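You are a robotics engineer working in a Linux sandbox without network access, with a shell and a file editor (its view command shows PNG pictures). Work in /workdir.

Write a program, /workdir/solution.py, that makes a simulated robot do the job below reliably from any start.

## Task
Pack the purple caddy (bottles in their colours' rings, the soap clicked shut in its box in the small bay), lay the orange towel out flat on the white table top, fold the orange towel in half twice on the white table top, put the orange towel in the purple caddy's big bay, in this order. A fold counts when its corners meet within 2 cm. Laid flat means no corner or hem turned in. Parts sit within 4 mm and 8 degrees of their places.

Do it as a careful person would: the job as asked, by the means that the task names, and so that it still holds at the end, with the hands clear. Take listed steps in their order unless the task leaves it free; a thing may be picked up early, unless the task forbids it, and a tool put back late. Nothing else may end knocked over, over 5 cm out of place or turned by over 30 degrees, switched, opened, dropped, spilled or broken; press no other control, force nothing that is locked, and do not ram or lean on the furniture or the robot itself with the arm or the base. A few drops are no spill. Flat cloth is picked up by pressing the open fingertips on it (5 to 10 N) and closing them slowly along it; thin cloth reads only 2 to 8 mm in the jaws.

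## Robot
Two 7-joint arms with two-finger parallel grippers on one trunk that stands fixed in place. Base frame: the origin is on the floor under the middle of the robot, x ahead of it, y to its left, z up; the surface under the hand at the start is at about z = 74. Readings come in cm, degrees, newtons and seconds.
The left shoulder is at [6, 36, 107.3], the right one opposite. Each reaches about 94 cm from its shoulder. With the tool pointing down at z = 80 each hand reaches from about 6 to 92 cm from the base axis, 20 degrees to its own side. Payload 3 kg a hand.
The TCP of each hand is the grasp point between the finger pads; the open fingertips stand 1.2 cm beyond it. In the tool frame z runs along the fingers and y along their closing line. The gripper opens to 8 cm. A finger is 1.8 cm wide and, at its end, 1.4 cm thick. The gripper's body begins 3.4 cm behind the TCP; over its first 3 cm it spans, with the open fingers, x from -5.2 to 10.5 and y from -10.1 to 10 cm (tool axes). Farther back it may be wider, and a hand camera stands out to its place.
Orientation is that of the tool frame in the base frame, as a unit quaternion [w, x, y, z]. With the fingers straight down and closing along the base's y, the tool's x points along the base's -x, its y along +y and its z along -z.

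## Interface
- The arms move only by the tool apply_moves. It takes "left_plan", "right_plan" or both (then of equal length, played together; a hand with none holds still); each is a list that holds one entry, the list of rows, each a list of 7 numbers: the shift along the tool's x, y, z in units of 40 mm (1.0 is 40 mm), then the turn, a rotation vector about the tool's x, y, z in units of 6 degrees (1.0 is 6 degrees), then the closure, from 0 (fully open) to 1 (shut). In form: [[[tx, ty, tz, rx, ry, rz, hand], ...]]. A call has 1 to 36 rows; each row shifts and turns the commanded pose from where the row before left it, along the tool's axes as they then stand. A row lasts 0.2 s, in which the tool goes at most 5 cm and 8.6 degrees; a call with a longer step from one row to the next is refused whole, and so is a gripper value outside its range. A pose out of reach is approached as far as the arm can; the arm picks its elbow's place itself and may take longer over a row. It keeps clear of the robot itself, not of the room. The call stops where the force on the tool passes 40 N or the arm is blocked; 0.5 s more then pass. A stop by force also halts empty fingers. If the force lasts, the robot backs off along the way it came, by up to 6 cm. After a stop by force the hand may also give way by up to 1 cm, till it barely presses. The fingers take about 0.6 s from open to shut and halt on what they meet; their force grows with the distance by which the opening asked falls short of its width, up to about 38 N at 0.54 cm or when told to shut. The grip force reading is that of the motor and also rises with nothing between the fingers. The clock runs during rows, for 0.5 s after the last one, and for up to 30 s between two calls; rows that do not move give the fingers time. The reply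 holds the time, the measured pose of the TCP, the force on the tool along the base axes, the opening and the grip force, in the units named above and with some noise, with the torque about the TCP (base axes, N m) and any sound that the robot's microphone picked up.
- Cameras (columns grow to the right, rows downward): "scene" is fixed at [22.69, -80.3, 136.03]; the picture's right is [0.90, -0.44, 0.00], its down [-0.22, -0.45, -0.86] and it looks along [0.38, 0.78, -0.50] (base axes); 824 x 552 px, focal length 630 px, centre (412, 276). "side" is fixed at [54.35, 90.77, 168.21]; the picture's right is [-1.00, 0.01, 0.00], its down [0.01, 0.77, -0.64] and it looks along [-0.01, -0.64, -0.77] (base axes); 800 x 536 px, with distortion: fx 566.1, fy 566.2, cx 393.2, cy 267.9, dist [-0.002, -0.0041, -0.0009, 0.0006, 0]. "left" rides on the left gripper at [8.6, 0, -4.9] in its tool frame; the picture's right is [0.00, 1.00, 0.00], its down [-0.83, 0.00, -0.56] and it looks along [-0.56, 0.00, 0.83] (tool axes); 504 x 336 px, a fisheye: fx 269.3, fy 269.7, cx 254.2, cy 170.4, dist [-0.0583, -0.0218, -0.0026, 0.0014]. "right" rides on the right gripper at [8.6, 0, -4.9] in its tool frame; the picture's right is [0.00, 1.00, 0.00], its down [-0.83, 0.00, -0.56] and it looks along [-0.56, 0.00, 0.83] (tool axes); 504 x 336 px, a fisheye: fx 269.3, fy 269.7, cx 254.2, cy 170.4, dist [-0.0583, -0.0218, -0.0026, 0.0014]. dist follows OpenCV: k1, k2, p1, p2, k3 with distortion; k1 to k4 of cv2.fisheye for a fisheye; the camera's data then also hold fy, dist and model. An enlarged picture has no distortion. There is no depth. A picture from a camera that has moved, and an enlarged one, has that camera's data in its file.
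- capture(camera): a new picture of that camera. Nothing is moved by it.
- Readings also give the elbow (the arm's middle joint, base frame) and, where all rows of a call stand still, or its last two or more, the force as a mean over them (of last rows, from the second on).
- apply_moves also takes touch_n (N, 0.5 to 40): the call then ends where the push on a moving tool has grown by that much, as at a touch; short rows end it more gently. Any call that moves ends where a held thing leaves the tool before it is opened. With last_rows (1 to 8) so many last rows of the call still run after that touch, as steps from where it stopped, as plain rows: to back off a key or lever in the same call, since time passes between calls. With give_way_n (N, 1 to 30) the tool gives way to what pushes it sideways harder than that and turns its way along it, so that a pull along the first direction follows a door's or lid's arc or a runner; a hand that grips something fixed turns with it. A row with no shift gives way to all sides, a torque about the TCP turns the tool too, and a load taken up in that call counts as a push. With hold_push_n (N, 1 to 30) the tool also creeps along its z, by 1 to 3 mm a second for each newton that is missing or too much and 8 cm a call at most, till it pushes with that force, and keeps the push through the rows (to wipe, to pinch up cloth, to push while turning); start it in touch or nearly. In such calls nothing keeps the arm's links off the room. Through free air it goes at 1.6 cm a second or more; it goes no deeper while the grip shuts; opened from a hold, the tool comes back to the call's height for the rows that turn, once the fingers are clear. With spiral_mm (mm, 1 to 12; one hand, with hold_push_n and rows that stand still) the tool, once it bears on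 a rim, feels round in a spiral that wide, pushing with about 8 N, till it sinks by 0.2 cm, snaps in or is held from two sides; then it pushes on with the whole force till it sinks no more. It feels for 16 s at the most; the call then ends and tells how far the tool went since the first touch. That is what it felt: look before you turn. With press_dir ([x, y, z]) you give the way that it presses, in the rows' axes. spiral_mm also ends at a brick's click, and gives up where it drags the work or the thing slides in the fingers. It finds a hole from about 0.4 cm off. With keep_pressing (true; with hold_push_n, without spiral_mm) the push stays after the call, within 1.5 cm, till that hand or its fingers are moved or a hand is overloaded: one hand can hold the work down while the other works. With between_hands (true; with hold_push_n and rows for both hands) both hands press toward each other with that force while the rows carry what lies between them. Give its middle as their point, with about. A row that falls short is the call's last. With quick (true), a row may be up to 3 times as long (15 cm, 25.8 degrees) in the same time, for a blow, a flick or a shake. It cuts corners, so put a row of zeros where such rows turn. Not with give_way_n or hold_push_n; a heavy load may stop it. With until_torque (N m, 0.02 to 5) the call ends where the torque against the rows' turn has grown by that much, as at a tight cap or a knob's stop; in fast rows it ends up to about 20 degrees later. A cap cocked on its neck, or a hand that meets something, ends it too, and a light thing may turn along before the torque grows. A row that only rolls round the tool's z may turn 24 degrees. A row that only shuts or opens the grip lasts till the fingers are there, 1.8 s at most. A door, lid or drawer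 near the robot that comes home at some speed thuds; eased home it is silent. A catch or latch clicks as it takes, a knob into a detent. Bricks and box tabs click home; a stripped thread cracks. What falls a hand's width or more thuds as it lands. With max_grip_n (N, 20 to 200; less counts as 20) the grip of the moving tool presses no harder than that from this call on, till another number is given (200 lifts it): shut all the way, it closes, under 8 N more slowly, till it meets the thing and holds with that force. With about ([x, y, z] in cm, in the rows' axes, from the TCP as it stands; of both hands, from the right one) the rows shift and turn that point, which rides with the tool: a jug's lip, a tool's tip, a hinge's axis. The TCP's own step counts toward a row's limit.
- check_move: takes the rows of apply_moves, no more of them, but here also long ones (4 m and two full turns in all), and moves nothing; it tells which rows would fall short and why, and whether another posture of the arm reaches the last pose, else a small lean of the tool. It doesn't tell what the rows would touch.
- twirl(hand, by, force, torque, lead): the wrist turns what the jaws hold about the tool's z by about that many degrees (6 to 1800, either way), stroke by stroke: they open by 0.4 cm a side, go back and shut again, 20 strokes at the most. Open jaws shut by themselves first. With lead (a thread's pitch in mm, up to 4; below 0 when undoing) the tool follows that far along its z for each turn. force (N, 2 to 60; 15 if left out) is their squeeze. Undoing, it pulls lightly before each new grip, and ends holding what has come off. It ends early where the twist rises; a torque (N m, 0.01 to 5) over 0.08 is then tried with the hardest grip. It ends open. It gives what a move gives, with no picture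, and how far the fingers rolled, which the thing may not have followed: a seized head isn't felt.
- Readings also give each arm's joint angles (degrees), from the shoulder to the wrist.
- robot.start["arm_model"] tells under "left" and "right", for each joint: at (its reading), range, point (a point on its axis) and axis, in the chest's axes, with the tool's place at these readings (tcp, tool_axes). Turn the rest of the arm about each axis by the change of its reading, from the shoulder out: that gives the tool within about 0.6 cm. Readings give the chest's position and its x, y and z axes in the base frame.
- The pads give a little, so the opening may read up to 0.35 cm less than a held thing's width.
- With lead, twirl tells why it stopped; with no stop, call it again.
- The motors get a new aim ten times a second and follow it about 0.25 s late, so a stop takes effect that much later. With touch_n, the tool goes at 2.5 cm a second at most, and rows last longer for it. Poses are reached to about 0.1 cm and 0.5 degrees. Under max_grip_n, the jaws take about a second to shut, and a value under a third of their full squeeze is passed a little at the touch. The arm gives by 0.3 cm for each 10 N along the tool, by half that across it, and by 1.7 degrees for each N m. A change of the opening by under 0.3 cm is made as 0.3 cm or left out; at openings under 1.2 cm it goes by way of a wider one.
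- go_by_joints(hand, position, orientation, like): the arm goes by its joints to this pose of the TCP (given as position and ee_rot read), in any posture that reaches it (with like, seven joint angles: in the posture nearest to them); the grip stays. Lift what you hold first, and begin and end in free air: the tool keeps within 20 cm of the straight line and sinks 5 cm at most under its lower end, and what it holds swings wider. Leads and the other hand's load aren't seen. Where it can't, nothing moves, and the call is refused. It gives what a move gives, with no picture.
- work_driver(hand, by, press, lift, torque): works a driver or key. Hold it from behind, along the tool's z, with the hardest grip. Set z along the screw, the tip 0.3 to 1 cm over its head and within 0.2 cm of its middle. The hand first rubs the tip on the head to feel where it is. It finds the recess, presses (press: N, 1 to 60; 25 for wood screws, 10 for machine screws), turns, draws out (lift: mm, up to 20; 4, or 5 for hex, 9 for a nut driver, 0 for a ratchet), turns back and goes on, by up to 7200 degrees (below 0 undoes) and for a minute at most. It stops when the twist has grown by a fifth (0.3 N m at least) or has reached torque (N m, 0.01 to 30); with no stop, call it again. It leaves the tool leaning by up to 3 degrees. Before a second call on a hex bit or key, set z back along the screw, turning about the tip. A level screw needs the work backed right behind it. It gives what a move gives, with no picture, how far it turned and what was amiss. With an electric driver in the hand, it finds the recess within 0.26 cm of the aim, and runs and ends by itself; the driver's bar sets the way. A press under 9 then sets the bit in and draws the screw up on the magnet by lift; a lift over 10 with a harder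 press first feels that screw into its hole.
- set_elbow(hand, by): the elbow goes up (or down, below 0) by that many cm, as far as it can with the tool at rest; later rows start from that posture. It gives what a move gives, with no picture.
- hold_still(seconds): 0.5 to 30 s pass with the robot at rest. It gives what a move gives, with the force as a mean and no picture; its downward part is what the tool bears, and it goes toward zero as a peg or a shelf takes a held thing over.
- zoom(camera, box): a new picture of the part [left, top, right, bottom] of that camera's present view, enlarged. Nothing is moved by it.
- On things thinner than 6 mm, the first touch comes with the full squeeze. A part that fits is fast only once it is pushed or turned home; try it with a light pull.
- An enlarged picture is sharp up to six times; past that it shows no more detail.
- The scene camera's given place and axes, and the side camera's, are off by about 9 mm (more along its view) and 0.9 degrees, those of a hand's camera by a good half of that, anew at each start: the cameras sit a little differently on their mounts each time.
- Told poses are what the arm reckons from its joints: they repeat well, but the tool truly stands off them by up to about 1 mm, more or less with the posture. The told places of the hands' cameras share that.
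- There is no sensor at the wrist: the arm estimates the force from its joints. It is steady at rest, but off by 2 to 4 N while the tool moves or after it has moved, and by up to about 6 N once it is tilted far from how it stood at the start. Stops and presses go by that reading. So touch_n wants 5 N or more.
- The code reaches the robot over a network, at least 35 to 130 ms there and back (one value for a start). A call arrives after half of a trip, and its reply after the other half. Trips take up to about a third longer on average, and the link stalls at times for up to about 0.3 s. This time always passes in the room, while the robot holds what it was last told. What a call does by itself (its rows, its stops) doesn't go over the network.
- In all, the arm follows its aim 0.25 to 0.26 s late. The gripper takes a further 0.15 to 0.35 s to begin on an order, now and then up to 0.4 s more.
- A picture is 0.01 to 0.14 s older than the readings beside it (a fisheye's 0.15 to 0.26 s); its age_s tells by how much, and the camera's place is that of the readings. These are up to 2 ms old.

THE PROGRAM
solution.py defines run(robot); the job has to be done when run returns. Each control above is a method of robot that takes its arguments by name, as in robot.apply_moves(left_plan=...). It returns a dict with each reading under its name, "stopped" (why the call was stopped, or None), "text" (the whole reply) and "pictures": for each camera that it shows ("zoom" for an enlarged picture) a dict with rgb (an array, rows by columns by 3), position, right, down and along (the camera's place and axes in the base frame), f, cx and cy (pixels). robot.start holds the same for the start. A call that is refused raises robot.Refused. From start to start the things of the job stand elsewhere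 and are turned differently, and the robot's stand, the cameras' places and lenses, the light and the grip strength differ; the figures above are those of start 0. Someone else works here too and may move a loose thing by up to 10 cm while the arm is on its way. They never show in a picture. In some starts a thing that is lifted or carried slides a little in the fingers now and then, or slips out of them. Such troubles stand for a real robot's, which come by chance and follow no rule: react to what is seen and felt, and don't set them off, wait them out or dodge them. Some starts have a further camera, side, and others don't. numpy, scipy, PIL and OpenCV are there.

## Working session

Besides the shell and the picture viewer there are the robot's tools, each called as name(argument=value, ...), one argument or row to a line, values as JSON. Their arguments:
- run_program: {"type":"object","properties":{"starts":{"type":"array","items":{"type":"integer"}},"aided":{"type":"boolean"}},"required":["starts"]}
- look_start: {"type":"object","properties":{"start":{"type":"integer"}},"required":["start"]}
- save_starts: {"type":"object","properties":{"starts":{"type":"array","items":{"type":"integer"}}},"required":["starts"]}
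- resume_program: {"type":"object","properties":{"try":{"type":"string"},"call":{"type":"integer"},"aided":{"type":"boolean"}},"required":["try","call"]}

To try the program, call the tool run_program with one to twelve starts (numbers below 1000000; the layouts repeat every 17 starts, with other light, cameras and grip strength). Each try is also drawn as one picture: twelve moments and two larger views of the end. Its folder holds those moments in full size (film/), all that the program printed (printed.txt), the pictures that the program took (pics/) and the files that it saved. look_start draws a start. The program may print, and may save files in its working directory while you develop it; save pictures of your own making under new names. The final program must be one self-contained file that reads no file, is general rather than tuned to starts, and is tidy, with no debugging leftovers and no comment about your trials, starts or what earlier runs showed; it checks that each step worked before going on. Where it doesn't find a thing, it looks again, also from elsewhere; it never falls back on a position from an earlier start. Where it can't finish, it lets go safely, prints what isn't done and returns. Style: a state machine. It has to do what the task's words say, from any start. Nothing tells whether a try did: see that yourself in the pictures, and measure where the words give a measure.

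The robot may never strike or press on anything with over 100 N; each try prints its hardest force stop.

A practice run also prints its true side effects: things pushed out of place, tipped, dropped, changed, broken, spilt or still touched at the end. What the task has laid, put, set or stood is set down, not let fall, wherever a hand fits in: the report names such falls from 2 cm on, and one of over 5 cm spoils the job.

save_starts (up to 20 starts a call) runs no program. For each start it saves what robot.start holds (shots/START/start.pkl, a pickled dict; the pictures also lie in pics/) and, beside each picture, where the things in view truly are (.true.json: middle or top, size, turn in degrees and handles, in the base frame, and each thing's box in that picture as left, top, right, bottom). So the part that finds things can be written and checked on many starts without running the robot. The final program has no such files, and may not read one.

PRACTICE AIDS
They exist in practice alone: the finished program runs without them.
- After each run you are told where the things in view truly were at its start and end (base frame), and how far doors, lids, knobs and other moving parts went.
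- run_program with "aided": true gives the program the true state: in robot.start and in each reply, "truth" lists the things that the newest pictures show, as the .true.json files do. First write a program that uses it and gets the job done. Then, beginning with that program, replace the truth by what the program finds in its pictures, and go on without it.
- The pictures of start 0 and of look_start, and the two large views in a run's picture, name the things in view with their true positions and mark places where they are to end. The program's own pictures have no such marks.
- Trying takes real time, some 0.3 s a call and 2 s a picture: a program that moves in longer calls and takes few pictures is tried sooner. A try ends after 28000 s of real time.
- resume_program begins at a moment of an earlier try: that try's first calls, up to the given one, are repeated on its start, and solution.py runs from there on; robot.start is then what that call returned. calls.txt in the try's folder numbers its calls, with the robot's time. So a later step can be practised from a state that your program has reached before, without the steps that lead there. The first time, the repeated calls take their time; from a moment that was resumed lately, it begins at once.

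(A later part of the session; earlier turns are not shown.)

```bash
cd /workdir; ls; ls dev; wc -l dev/*.py; cat dev/towel.py
```

```text
__pycache__
bay.py
build.sh
cy.sh
dev
dev_v1
dev_v2
dev_v3
fails.sh
fq.py
lib.py
mont.py
pics
runs
shots
solution.py
sp.sh
start0
summ.py
sw.sh
tl.sh
tm.py
tz.py
variants.json
base0.py
cloth.py
core.py
dbg.py
hands.py
job.py
packing.py
plan.py
survey.py
things.py
towel.py
view.py
view_old.py
world.py
x_brush.py
x_cloth.py
x_cycle.py
x_fold.py
x_fold2.py
x_fold_hem.py
x_fold_mid.py
x_iron.py
x_lay.py
x_pack.py
x_run.py
x_run2.py
x_run3.py
x_run4.py
x_scoop.py
x_setup.py
x_slide.py
x_stow.py
x_stow2.py
    53 dev/base0.py
   149 dev/cloth.py
   294 dev/core.py
    51 dev/dbg.py
   173 dev/hands.py
   206 dev/job.py
   184 dev/packing.py
   146 dev/plan.py
   181 dev/survey.py
   275 dev/things.py
   556 dev/towel.py
   148 dev/view.py
   111 dev/view_old.py
   131 dev/world.py
    21 dev/x_brush.py
   100 dev/x_cloth.py
    37 dev/x_cycle.py
    25 dev/x_fold.py
    48 dev/x_fold2.py
    31 dev/x_fold_hem.py
    25 dev/x_fold_mid.py
    45 dev/x_iron.py
    30 dev/x_lay.py
    60 dev/x_pack.py
    46 dev/x_run.py
    29 dev/x_run2.py
    11 dev/x_run3.py
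    28 dev/x_run4.py
    62 dev/x_scoop.py
    28 dev/x_setup.py
    21 dev/x_slide.py
    41 dev/x_stow.py
    24 dev/x_stow2.py
  3370 total


# ----------------------------------------------------------- handling cloth

PINCH_OPENING = 6.5
X_SLIDE, X_UP, X_B, X_ALONG = 0.0, 0.0, 6.9, 0.5
X_LOW, X_GAP2, X_IN, X_NUDGE, X_RISE, X_ROOM = -0.05, 0.9, 0.8, 2.4, 1.3, 0.0
SCOOP_DEPTH = 7.1             # how far in from a folded end the inner finger stands to scoop that up
TOUCH_Z = CLOTH_Z + TIP       # the TCP's height with the fingertips on one layer
HOVER_Z = 89.0
TWO_HAND_HANG, ONE_HAND_HANG = 110.0, 126.0      # heights at which the towel hangs free
TRAILING = ((0.0, ONE_HAND_HANG), (18.0, 116.0), (44.0, 89.0))          # way and height of a hand that draws it along
SETTING_DOWN = ((0.0, ONE_HAND_HANG), (0.0, 108.0), (29.0, 81.0))


class Fingers:
    """Looking at the towel, pinching it and letting go of it."""

    def __init__(self, rig, world, hands):
        self.rig, self.world, self.hands = rig, world, hands
        self.holding = []             # the hands that hold the towel, the older grip first

    @property
    def site(self):
        """Where the middle of the spread towel's near hem is to lie."""
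        world = self.world
        return np.array([max(world.low[0] + 4.0, 41.0), (world.caddy.points[:, 1].max() + world.high[1]) / 2 + 1.0])

    def lookout(self, hand, place=None):
        """A pose from which the hand's camera has this place, or its side of the site, right under it."""
        place = self.site + [TOWEL_WIDTH / 2, 18.0 * SIDE[hand]] if place is None else place
        pose = Pose(at(place, 118.0), 0.0, np.array([-17.0, 0.0]))
        return pose.moved(unit(at(SHOULDER[hand] - pose.p, 0.0)) * max(3.0 - reach_margin(hand, pose), 0.0))

    def aside(self, hand):
        """Where a hand waits while the other one works."""
        return Pose(np.array([32.0, SIDE[hand] * max(SIDE[hand] * self.site[1] + 34.0, 42.0), 108.0]), -45.0 * SIDE[hand])

    def travel(self, goals):
        """Brings the hands to these poses together."""
        rig, hands = self.rig, self.hands
        for hand in goals:
            if hands.parked(hand):
                rig.go({hand: GATE[hand]})
        rig.go({hand: hands.route(hand, goal) for hand, goal in goals.items()})
        for hand in goals:
            rig.untwist(hand, 15.0)

    def look(self, hand, z=CLOTH_Z):
        cloth = Cloth(self.rig.look(hand), self.world.low, self.world.high, z)
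        show(self.rig, [cloth], 'over' if self.rig.aim[hand].p[2] > 110 else 'close')  # DBG
        return cloth

    def overview(self, z=CLOTH_Z):
        """The towel from above: from over the site, or else from over the caddy."""
        for goals in ({hand: self.lookout(hand) for hand in HANDS}, {"right": self.lookout("right", self.world.caddy.p)}):
            self.travel(goals)
            cloths = [cloth for cloth in (self.look(hand, z) for hand in goals) if cloth.share > 0.0]
            if any(cloth.whole for cloth in cloths):
                break
        if not cloths:
            raise Setback("the towel is not to be seen")
        return max(cloths, key=lambda cloth: (cloth.whole, -norm(cloth.chart.view.p[:2] - cloth.border.mean(axis=0))))

    def pose_at(self, hand, xy, yaw, opening=PINCH_OPENING, z=TOUCH_Z):
        """The pose for a pinch there, leaned about the closing line where the reach needs it; None if there is none."""
        obstacles = self.world.obstacles()
        for angle in (0.0, 10.0, -10.0, 20.0, -20.0, 30.0, -30.0):
            pose = unwound(hand, Pose(at(xy, z), yaw, angle * direction(yaw)))
            if (min(reach_margin(hand, pose), reach_margin(hand, pose.at_height(FREE_Z))) > 0.7
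                    and obstacles.clearance(hand_points(pose, opening)) > 0.3):
                return pose
        return None

    def feel_down(self, hand, force, sink=0.0):
        """Lowers the fingertips on to the cloth, but never quite on to the bare table."""
        rig = self.rig
        floor = rig.aim[hand].raised(TABLE_Z + 0.2 - hand_points(rig.pose(hand), rig.opening[hand])[:, 2].min())
        rig.move({hand: floor}, 0.35, touch_n=force)
        if sink:
            rig.move({hand: floor.at_height(max(rig.aim[hand].p[2] - sink, floor.p[2]))})

    def press(self, poses, opening, sink):
        rig = self.rig
        rig.opening.update({hand: opening for hand in poses})
        rig.go({hand: pose.raised(4.0) for hand, pose in poses.items()})
        for hand in poses:
            self.feel_down(hand, 7.0, sink)
        st(rig, 'pressed', poses)  # DBG

    def pinch(self, poses, opening=PINCH_OPENING, sink=0.25):
        """Presses the open fingertips on the cloth and shuts them slowly along it."""
        self.press(poses, opening, sink)
        self.holding += list(poses)
        for rows in (6, 2):
            self.rig.grip({hand: 0.0 for hand in poses}, rows)
        st(self.rig, 'pinched', poses)  # DBG
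        self.check_hold()

    def scoop(self, hand, end, inward, rise, thickness, nudge=0.0):
        """Takes all the layers of a folded end. The inner fingertip stands on them, so high over the table, while the outer
        one starts at `end`, just over the table, and pushes them against it. It may first nudge them there from so far off."""
        rig = self.rig

        def pose(travel, opening, rise):
            lean = min(np.degrees(np.arcsin(rise / (opening + FINGER))), 25.0)
            (cos, sin), heel = direction(lean), at(end + (travel - FINGER) * inward, TABLE_Z + X_LOW)
            return Pose(heel + (opening / 2 + FINGER) * at(cos * inward, sin) - TIP * at(sin * inward, -cos),
                        wrap(heading(inward) + 90.0, 180.0), lean * inward)
        openings = np.linspace(FULL_OPENING, thickness, 17)
        closing = [pose(FULL_OPENING - opening, opening, rise) for opening in openings]
        coming = [pose(travel, FULL_OPENING, rise + 2.0) for travel in (-nudge, 0.0) if nudge] + closing[:1]
        if self.world.obstacles().clearance(np.vstack([hand_points(pose, 1.0) for pose in coming + closing])) < X_ROOM:
            raise Setback("there is no room at the towel's end")
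        rig.opening[hand] = FULL_OPENING
        rig.go({hand: coming[0].raised(3.0)})
        rig.go({hand: coming}, 0.4)
        st(rig, f'pressed {closing[0].p}', [hand])  # DBG
        towel_now(rig, 'nudged')  # DBG
        self.holding.append(hand)
        rig.glide(hand, closing[1:], openings[1:])
        rig.grip({hand: 0.0})
        st(rig, 'pinched', [hand])  # DBG
        towel_now(rig, 'scooped')  # DBG
        width = rig.width(hand)
        if not thickness - 0.15 < width < thickness + 0.3:
            rig.glide(hand, closing[::-1], openings[::-1])
            self.holding = []
            raise Setback(f"the jaws read {width:.2f} cm, not {thickness:.1f}, round the towel's end")

    def check_hold(self, least=0.12):
        for hand in self.holding:
            if self.rig.width(hand) < least:
                raise Setback(f"the {hand} hand has no hold of the towel")

    def carry(self, stations, step=3.0):
        """Leads the hands with the towel through these stations, each a pose for every hand that moves."""
        self.rig.go({hand: [station[hand] for station in stations] for hand in stations[0]}, step)
        self.check_hold()

    def open(self, hands, opening=PINCH_OPENING, rows=4):
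        self.rig.grip({hand: opening for hand in hands}, rows)
        self.rig.grip({hand: opening for hand in hands})
        self.holding = [hand for hand in self.holding if hand not in hands]

    def lift_off(self, hands):
        rig = self.rig
        rig.go({hand: rig.aim[hand].at_height(max(rig.aim[hand].p[2], FREE_Z)) for hand in hands}, 2.0)
        rig.opening.update({hand: FULL_OPENING for hand in hands})

    def release(self, hands):
        """Sets the fingertips down, opens them along the cloth and draws them up."""
        for hand in hands:
            self.feel_down(hand, 6.0)
        st(self.rig, 'set down', hands)  # DBG
        self.open(hands)
        self.lift_off(hands)

    def draw(self, stations):
        """Lets the towel hang from the one hand that holds it and draws it across the site; returns where from and which way."""
        rig, hand = self.rig, self.holding[0]
        start, way = self.site + [0.0, -7.0 - 9.0 * SIDE[hand]], unit([26.0, 36.0 * SIDE[hand]])
        path = [leaned_out(hand, at(start + far * way, z), heading(-way)) for far, z in stations]
        self.travel({OTHER[hand]: self.aside(OTHER[hand])})
        self.carry([{hand: rig.aim[hand].at_height(max(rig.aim[hand].p[2], 104.0))}, {hand: path[0]}])
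        rig.untwist(hand, 15.0)
        rig.wait(1.0)
        self.carry([{hand: pose} for pose in path[1:]], 2.0)
        return start, way

    def drop_older_grip(self):
        self.open(self.holding[:1], FULL_OPENING, 1)

    def set_down(self):
        """Draws the towel out on the site and lets go of it; returns where that was."""
        if len(self.holding) > 1:
            self.drop_older_grip()
        hand = self.holding[0]
        self.draw(SETTING_DOWN)
        self.release([hand])
        return self.rig.aim[hand].p[:2]

    def take_anywhere(self, cloth, z=TOUCH_Z):
        """Pinches the towel as near its middle as a hand can get; returns that hand."""
        middle = cloth.border.mean(axis=0)
        for xy in sorted(cloth.chart.xy[cloth.mask][::97], key=lambda xy: norm(xy - middle)):
            for hand, yaw in ((hand, yaw) for hand in reversed(HANDS) for yaw in (0.0, 90.0, -90.0, 180.0)):
                pose = self.pose_at(hand, xy, yaw, z=z)
                if pose is not None:
                    self.travel({OTHER[hand]: self.aside(OTHER[hand])})
                    self.travel({hand: pose.at_height(FREE_Z)})
                    self.pinch({hand: pose})
                    return hand
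        raise Setback("the towel can't be reached")

    def forget_lost(self):
        """Opens and lifts the hands that have no hold."""
        rig = self.rig
        for hand in HANDS:
            if hand not in self.holding or rig.width(hand) < 0.12:
                self.open([hand])
                self.lift_off([hand])


PINCH_DEPTH = 4.0             # how far in from a tip the fingers take it
HEM_GAPS = (33.0, 41.0)       # so far apart are hands that hold the ends of a long hem
DIAGONAL_GAP = 45.5           # and from this far they hold opposite corners
HEM_DROP, DIAGONAL_DROP = 25.0, 21.5             # how far the towel hangs down from these lines
LEAST_SPAN = 28.0             # the hands need so much room between them


class Spreading:
    """Lays the towel out. What hangs lowest is a corner, and trails flat when it is drawn over the table.
    So the hands take turns till they hold opposite corners, and from there get to the ends of a long hem."""

    def __init__(self, rig, world, fingers):
        self.rig, self.world, self.fingers = rig, world, fingers
        self.way = None               # with a long hem in the hands: toward which side it is laid
        self.clean = {}               # hand: whether it holds one layer of a flat corner
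        self.bunch = None             # where a grip was given up that led nowhere
        self.by_hem = False           # whether the last spreading began with a hem

    def pose_for(self, hand, tip, turns=(0.0,)):
        poses = (self.fingers.pose_at(hand, tip.p + PINCH_DEPTH * tip.inward, heading(tip.inward) + spin) for spin in turns)
        return next((pose for pose in poses if pose is not None), None)

    def sight(self, hand, tip, reach=4.5):
        """The tip as the hand sees it from close by."""
        cloth = self.fingers.look(hand)
        near = [other for other in cloth.tips() if norm(other.p - tip.p) < reach]
        if not near and cloth.gap(tip.p) > 2.5:
            raise Setback("the towel is not where it was")
        return min(near, key=lambda other: norm(other.p - tip.p) + 30.0 * other.fill, default=tip)

    def take(self, tips, turns=(0.0,)):
        """Looks at each tip from close by and pinches it."""
        self.fingers.travel({hand: self.pose_for(hand, tip, turns).at_height(FREE_Z) for hand, tip in tips.items()})
        seen = {hand: self.sight(hand, tip) for hand, tip in tips.items()}
        self.fingers.pinch({hand: self.pose_for(hand, seen[hand], turns) or self.pose_for(hand, tip, turns)
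                            for hand, tip in tips.items()})
        self.clean.update({hand: tip.flat and self.rig.width(hand) < 0.65 for hand, tip in seen.items()})
        log('   grips', self.clean, [tip.fill for tip in seen.values()])  # DBG

    def free_hem(self, cloth):
        """The ends of a long hem that lies straight and open, for the left and the right hand; None if there is none."""
        corners = [tip for tip in cloth.tips() if tip.flat]
        hems = []
        for left, right in ((a, b) for a in corners for b in corners if a.p[1] - b.p[1] > 15.0):
            along, length = unit(right.p - left.p), norm(right.p - left.p)
            square = all(0.4 < cosine < 0.92 for cosine in (left.inward @ along, -right.inward @ along))
            bow = max(cloth.gap(left.p + s * length * along) for s in np.linspace(0.1, 0.9, 9))
            if 39.0 < length < 48.0 and square and bow < 4.0 and self.pose_for("left", left) and self.pose_for("right", right):
                hems.append((bow - length, {"left": left, "right": right}))
        return min(hems, key=lambda hem: hem[0])[1] if hems else None

    def begin(self, cloth):
        """Takes a long hem if the towel lies nearly open, or else the tip that is most like a corner, or else its middle."""
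        fingers, hem = self.fingers, self.free_hem(cloth) if cloth.share > 0.7 and not self.by_hem else None
        shunned = cloth.border.mean(axis=0) if self.bunch is None else self.bunch
< truncated lines 353-399 >
...l to where its laying begins and draws it taut; returns how far the hands are apart then."""
        rig, fingers = self.rig, self.fingers
        x = fingers.site[0] + TOWEL_WIDTH / 2 - way * 16.0
        lifted = {hand: rig.aim[hand].raised(8.0).moved(1.5 * unit(rig.aim[OTHER[hand]].p - rig.aim[hand].p)) for hand in HANDS}
        fingers.carry([lifted, self.abreast(x, TWO_HAND_HANG, np.clip(self.gap() - 5.0, 20.0, 32.0))])
        for hand in HANDS:
            rig.untwist(hand, 12.0)
        rig.move(self.abreast(x, TWO_HAND_HANG, DIAGONAL_GAP + 1.5), 0.5, touch_n=6.0)
        st(rig, f'stretched {self.gap():.1f}')  # DBG
        fingers.check_hold()
        return self.gap()

    def lay(self, way, drop):
        """Draws the hanging towel on to the site, away from the robot or toward it, on a slope that keeps its corners out."""
        middle, gap = self.fingers.site[0] + TOWEL_WIDTH / 2, min(self.gap() - 1.0, 44.0)
        stations = [self.abreast(middle + way * far, TABLE_Z + height, gap)
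                    for far, height in ((-17.0, drop + 8.0), (-19.0, drop + 3.0), (-5.0, drop - 6.0), (10.5, 3.1))]
        self.fingers.carry(stations[:2], 2.0)
        self.rig.wait(1.5)
        self.fingers.carry(stations[2:], 2.0)
        st(self.rig, 'laid')  # DBG

    def lay_flaps(self, way, free):
        """Lays the towel from opposite corners and lets go with one hand; returns what that hand sees of it."""
        self.lay(way, DIAGONAL_DROP)
        self.fingers.release([free])
        self.fingers.travel({free: self.fingers.lookout(free)})
        cloth = self.fingers.look(free)
        log('   flaps', OTHER[free], way, cloth.slant(), [(tip.p, tip.fill, norm(tip.p - self.rig.aim[OTHER[free]].p[:2])) for tip in cloth.tips()])  # DBG
        return cloth, [tip for tip in cloth.tips() if self.pose_for(free, tip)]

    def change_corner(self):
        """From opposite corners the towel is laid as two flaps, one on the other. The better grip stays. The flap with
        its long hem in that grip has to be on top, which its stripes tell; the other hand goes to that flap's corner."""
        rig, way = self.rig, 1.0
        free, keeper = sorted(self.fingers.holding, key=self.clean.get)
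        cloth, tips = self.lay_flaps(way, free)
        if tips and cloth.slant() * SIDE[keeper] > 0.0:
            self.take({free: max(tips, key=lambda tip: SIDE[free] * tip.p[1])})
            way = -1.0
            cloth, tips = self.lay_flaps(way, free)
        kept = rig.aim[keeper].p[:2]
        tips = [tip for tip in tips if way * (kept - tip.p)[0] > 10.0 and 31.0 < norm(tip.p - kept) < 46.0 and tip.fill < 0.37]
        if tips and cloth.slant() * SIDE[keeper] * way < 0.0:
            self.take({free: tips[0]})
            self.way = -way

    def step(self):
        """The next move with the towel in the hands."""
        fingers = self.fingers
        if len(fingers.holding) == 1:
            return self.trail()
        gap = self.stretch(self.way or 1.0)
        if self.way is not None and HEM_GAPS[0] < gap < HEM_GAPS[1]:
            self.lay(self.way, HEM_DROP)
            fingers.release(HANDS)
        elif self.way is None and gap >= DIAGONAL_GAP:
            self.change_corner()
        else:
            fingers.drop_older_grip()

    def draw_hem(self, corners, way, x):
        """Presses a fingertip on each end of the far or the near hem and draws it taut, to lie along this x."""
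        rig, fingers, inset = self.rig, self.fingers, 2.5
        goals = self.abreast(x - way * inset, TOUCH_Z, TOWEL_LENGTH - 2.0 * inset)
        guesses = {hand: Tip(corner, unit([-way, -SIDE[hand]]), 0.25) for hand, corner in corners.items()}

        def over(hand, tip):
            pose = leaned_out(hand, at(tip.p + inset * np.sqrt(2.0) * tip.inward, TOUCH_Z), goals[hand].yaw, 1.0)
            return replace(pose, lean=max(pose.lean, goals[hand].lean, key=norm))
        fingers.travel({hand: over(hand, tip).at_height(HOVER_Z) for hand, tip in guesses.items()})
        fingers.press({hand: over(hand, self.sight(hand, tip, 11.0)) for hand, tip in guesses.items()}, 0.0, 0.1)
        rig.move({hand: replace(rig.aim[hand], p=at(goals[hand].p, rig.aim[hand].p[2])) for hand in HANDS}, 0.7)
        st(rig, 'drawn')  # DBG
        fingers.lift_off(HANDS)

    def smooth(self, sheet):
        """Draws the waves out of the open towel, by its far hem and then by its near hem, and leaves it on the site."""
        site, corners = self.fingers.site[0], {hand: sheet.near(hand) for hand in HANDS}
        near = max(site + 1.5, max(corner[0] for corner in corners.values())) + 1.0
        if near < site + 6.0:
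            self.draw_hem({hand: sheet.far(hand) for hand in HANDS}, 1.0, near + TOWEL_WIDTH)
            corners = {hand: np.array([near, corner[1]]) for hand, corner in corners.items()}
        self.draw_hem(corners, -1.0, site)


HEM_GRIP, SIDE_GRIP = 2.5, 3.0                 # how far in from the far hem and from its ends it is pinched
PINCH_DRAG = 2.7                               # that pinch draws the whole towel this far along
FLAPS = (5.75, 6.4)                            # in each fold the hem comes to lie this far beyond the fingers
STAGGER, STEP = 1.0, 1.35                      # the first fold is made so much to the right, which leaves this step at the left:
TOP_SHORT = 0.7                                # the second pushes the inner layer out, and its top is to end so much before that
TOP_PLAY = (-0.5, 1.8)                         # or within these bounds
TURNING_OVER = ((17.0, 13.0), (9.0, 9.0), (3.0, 3.0), (0.0, 0.0))          # the way left and the height, in the second fold
UNROLLING = ((3.5, 0.5), (9.0, 1.5))           # way and rise of the opened fingers that sweep the hem flat
STOWING = ((20.0, 28.0), (20.0, 20.0), (18.0, 18.5), (1.5, 3.0), (0.0, 0.0))          # the way left and the height, in the bay
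STOWED_GRIP = np.array([6.5, 1.0, 3.0])        # where the fingers end, from the middle of the big bay's floor
PACKET_SIZES = ((16.5, 10.5), (26.0, 17.0))    # least and greatest length and width of the folded towel's orange


class Folding:
    """Folds the flat towel, far hem on to near hem and then left end on to right end, and puts it in the caddy."""

    def __init__(self, rig, world, fingers):
        self.rig, self.world, self.fingers = rig, world, fingers
        self.bordered = False         # whether the end that comes on top has the pale border
        self.short = 0.0              # how far the layers under it stand out

    def sight_corner(self, hand, guess, outwards):
        """The corner near this place as the hand sees it from close by."""
        corner = self.fingers.look(hand).corner(guess, np.array(outwards))
        log('   corner', hand, guess, corner)  # DBG
        true_corners(self.rig, '')  # DBG
        if corner is None or norm(corner - guess) > 3.0:
            raise Setback("the towel is not where it was")
        return corner

    def sight_end(self, hand, guess, outward, ahead, bordered, z):
        """The near corner of a folded end's top layer, which lies at height z, as the hand sees it from over its stripe."""
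        self.fingers.travel({hand: leaned_out(hand, at(guess - 11.0 * outward + 4.0 * ahead, HOVER_Z + 1.0), heading(ahead))})
        corner = self.fingers.look(hand, z).end(guess, outward, ahead, bordered)
        log('   end', hand, guess, corner, bordered)  # DBG
        true_corners(self.rig, '')  # DBG
        if corner is None or norm(corner - guess) > 4.0:
            raise Setback("the towel's end is not where it should be")
        return corner

    def unroll(self, hands, way):
        """Lets go of a hem that has been turned over, and sweeps it flat."""
        rig = self.rig
        st(rig, 'turned over', hands)  # DBG
        towel_now(rig, 'over')  # DBG
        self.fingers.open(hands, 4.0, 1)
        rig.go({hand: [leaned_out(hand, rig.aim[hand].p + at(far * way, rise), rig.aim[hand].yaw, 1.0) for far, rise in UNROLLING]
                for hand in hands}, 0.4)
        log('   swept', [rig.aim[h].lean for h in hands])  # DBG
        self.fingers.lift_off(hands)
        towel_now(rig, 'swept')  # DBG

    def first(self, sheet):
        """Both hands bring the far hem over; halfway they look where the near one has got to."""
        rig, fingers, way = self.rig, self.fingers, -sheet.ahead
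        sides = {hand: SIDE[hand] * sheet.left for hand in HANDS}

        def grip(hand, corner):
            pose = fingers.pose_at(hand, corner + HEM_GRIP * way - SIDE_GRIP * sides[hand], heading(-sides[hand]))
            if pose is None:
                raise Setback("the towel's hem is out of reach")
            return pose

        def bow(shares, meets):
            ends = {hand: at(meets[hand] - FLAPS[0] * way - SIDE_GRIP * sides[hand] - STAGGER * sheet.left, TOUCH_Z + 1.2)
                    for hand in HANDS}
            return [{hand: start.moved((ends[hand] - start.p) * (1.0 - np.cos(np.pi * s)) / 2 + UP * 6.0 * np.sin(np.pi * s))
                     for hand, start in starts.items()} for s in shares]
        fingers.travel({hand: grip(hand, sheet.far(hand)).at_height(HOVER_Z) for hand in HANDS})
        fingers.pinch({hand: grip(hand, self.sight_corner(hand, sheet.far(hand), (-way, sides[hand]))) for hand in HANDS}, sink=0.6)
        fingers.check_hold(0.37)
        starts, meets = dict(rig.aim), {hand: sheet.near(hand) - PINCH_DRAG * way for hand in HANDS}
        fingers.carry(bow(np.linspace(0.1, 0.5, 5), meets), 2.0)
        meets = {hand: self.sight_corner(hand, meets[hand], (way, sides[hand])) for hand in HANDS}
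        stations = bow(np.linspace(0.6, 1.0, 5), meets)
        fingers.carry(stations, 2.0)
        for hand, pose in stations[-1].items():
            rig.settle(hand, pose)
        self.unroll(HANDS, way)

    def second(self, cloth):
        """One hand brings the left end over, and then looks whether it has met the right one."""
        rig, fingers, hand, sheet = self.rig, self.fingers, "left", cloth.sheet()
        way, ahead, self.bordered = -sheet.left, sheet.ahead, cloth.bordered(sheet.left)
        fingers.travel({"right": fingers.aside("right")})
        right = self.sight_end(hand, sheet.near("right"), way, ahead, not self.bordered, CLOTH_Z + 0.7)
        left = self.sight_end(hand, sheet.near("left"), -way, ahead, self.bordered, CLOTH_Z + 0.7)
        fingers.scoop(hand, left - (STEP + X_GAP2) * way + TOWEL_WIDTH / 4 * ahead, way, 0.6, 0.8)
        goal = at(right - (FLAPS[1] + TOP_SHORT) * way + TOWEL_WIDTH / 4 * ahead, TOUCH_Z + 2.25)
        far = (goal - rig.aim[hand].p)[:2] @ way
        path = [leaned_out(hand, goal + at(-left_over * way, height), heading(ahead), 1.0)
                for left_over, height in ((far - 2.0, 1.0), (far - 10.0, 9.0)) + TURNING_OVER]
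        fingers.carry([{hand: pose} for pose in path], 2.0)
        rig.settle(hand, path[-1])
        self.unroll([hand], way)
        self.brush(hand, right + 1.8 * ahead, way)
        top = self.sight_end(hand, right - TOP_SHORT * way, way, ahead, self.bordered, CLOTH_Z + 2.0)
        self.short = (right - top) @ way
        log('   short', self.short, 'aside', (right - top) @ ahead)  # DBG
        if not TOP_PLAY[0] < self.short < TOP_PLAY[1]:
            raise Setback("the towel's corners do not meet")

    def brush(self, hand, end, way):
        """Strokes the shut fingertips close over the top layer, which may have stayed curled back, out to its end."""
        rig = self.rig
        stroke = [leaned_out(hand, at(end + far * way, TOUCH_Z + 2.6), rig.aim[hand].yaw, 1.0) for far in (-12.0, 3.0)]
        rig.opening[hand] = 0.0
        rig.go({hand: [stroke[0].at_height(FREE_Z), stroke[0]]}, 3.0)
        rig.go({hand: stroke[1]}, 0.6)
        self.fingers.lift_off([hand])

    def stow(self, sheet):
        """Lifts the folded towel by its open end and draws it lengthways into the big bay, its closed end trailing."""
        rig, fingers, caddy, hand = self.rig, self.fingers, self.world.caddy, "right"
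        way = direction(wrap(caddy.yaw, 180.0))
        fingers.travel({"left": fingers.aside("left")})
        top = self.sight_end(hand, sheet.near("right"), -sheet.left, sheet.ahead, self.bordered, CLOTH_Z + 2.0)
        fingers.scoop(hand, top + (X_IN - max(self.short, 0.0)) * sheet.left + X_B * sheet.ahead, sheet.left, X_RISE, 1.4, X_NUDGE)
        goal = caddy.place(BIG_BAY) + turn_z(heading(way)) @ STOWED_GRIP
        goal = replace(leaned_out(hand, goal + at(3.5 * way, 0.0), heading(way) + 90.0, 1.0), p=goal)
        path = [goal.moved(at(-left_over * way, height)) for left_over, height in STOWING]
        peeled = Pose(rig.aim[hand].p + at(16.0 * sheet.left, 20.0), heading(sheet.ahead))
        fingers.carry([{hand: pose} for pose in (peeled, peeled.at_height(path[0].p[2]), path[0])], 2.5)
        rig.wait(1.0)
        st(rig, 'over the bay', [hand])  # DBG
        fingers.carry([{hand: pose} for pose in path[1:-1]], 1.5)
        rig.move({hand: path[-1]}, 0.4, touch_n=6.0)
        if X_SLIDE: rig.go({hand: rig.aim[hand].moved(at(X_SLIDE * way, X_UP))}, 0.6)
        st(rig, 'in the bay', [hand])  # DBG
        towel_now(rig, 'down')  # DBG
        fingers.check_hold()
        spread = np.linspace(0.0, FULL_OPENING - rig.width(hand), 11)[1:]
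        rig.glide(hand, [rig.aim[hand].moved(-goal.R[:, 1] * more * X_ALONG) for more in spread], rig.width(hand) + spread)
        fingers.holding = []
        fingers.lift_off([hand])

    def view_of_bay(self):
        fingers = self.fingers
        fingers.travel({"left": fingers.aside("left")})
        fingers.travel({"right": fingers.lookout("right", self.world.caddy.place(BIG_BAY))})
        return fingers.look("right", CLOTH_Z + 1.8)

    def in_bay(self, cloth):
        """The towel's orange as places along and across the big bay, from its middle."""
        caddy = self.world.caddy
        return (cloth.chart.xy[cloth.orange] - caddy.place(BIG_BAY)[:2]) @ caddy.R[:2, :2]

    def on_caddy(self, cloth):
        return (abs(self.in_bay(cloth)) < BIG_BAY_SIZE / 2 + 1.0).all(axis=1).mean() > 0.4

    def check_stowed(self):
        cloth = self.view_of_bay()
        if not cloth.whole or cloth.share < 0.1:
            raise Setback("the towel is not to be seen in the big bay")
        ends = np.percentile(self.in_bay(cloth), [0.5, 99.5], axis=0)
        size = ends[1] - ends[0]
        log('   stowed', ends, size, cloth.share)  # DBG
        true_corners(self.rig, 'stowed')  # DBG
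        if (abs(ends) > BIG_BAY_SIZE / 2 + 0.5).any() or (size < PACKET_SIZES[0]).any() or (size > PACKET_SIZES[1]).any():
            raise Setback("the towel does not lie folded in the big bay")

    def retrieve(self):
        """Takes the towel out of the caddy, or off it, and sets it down on the site."""
        self.fingers.take_anywhere(self.view_of_bay(), TOUCH_Z + 1.6)
        self.fingers.set_down()
```

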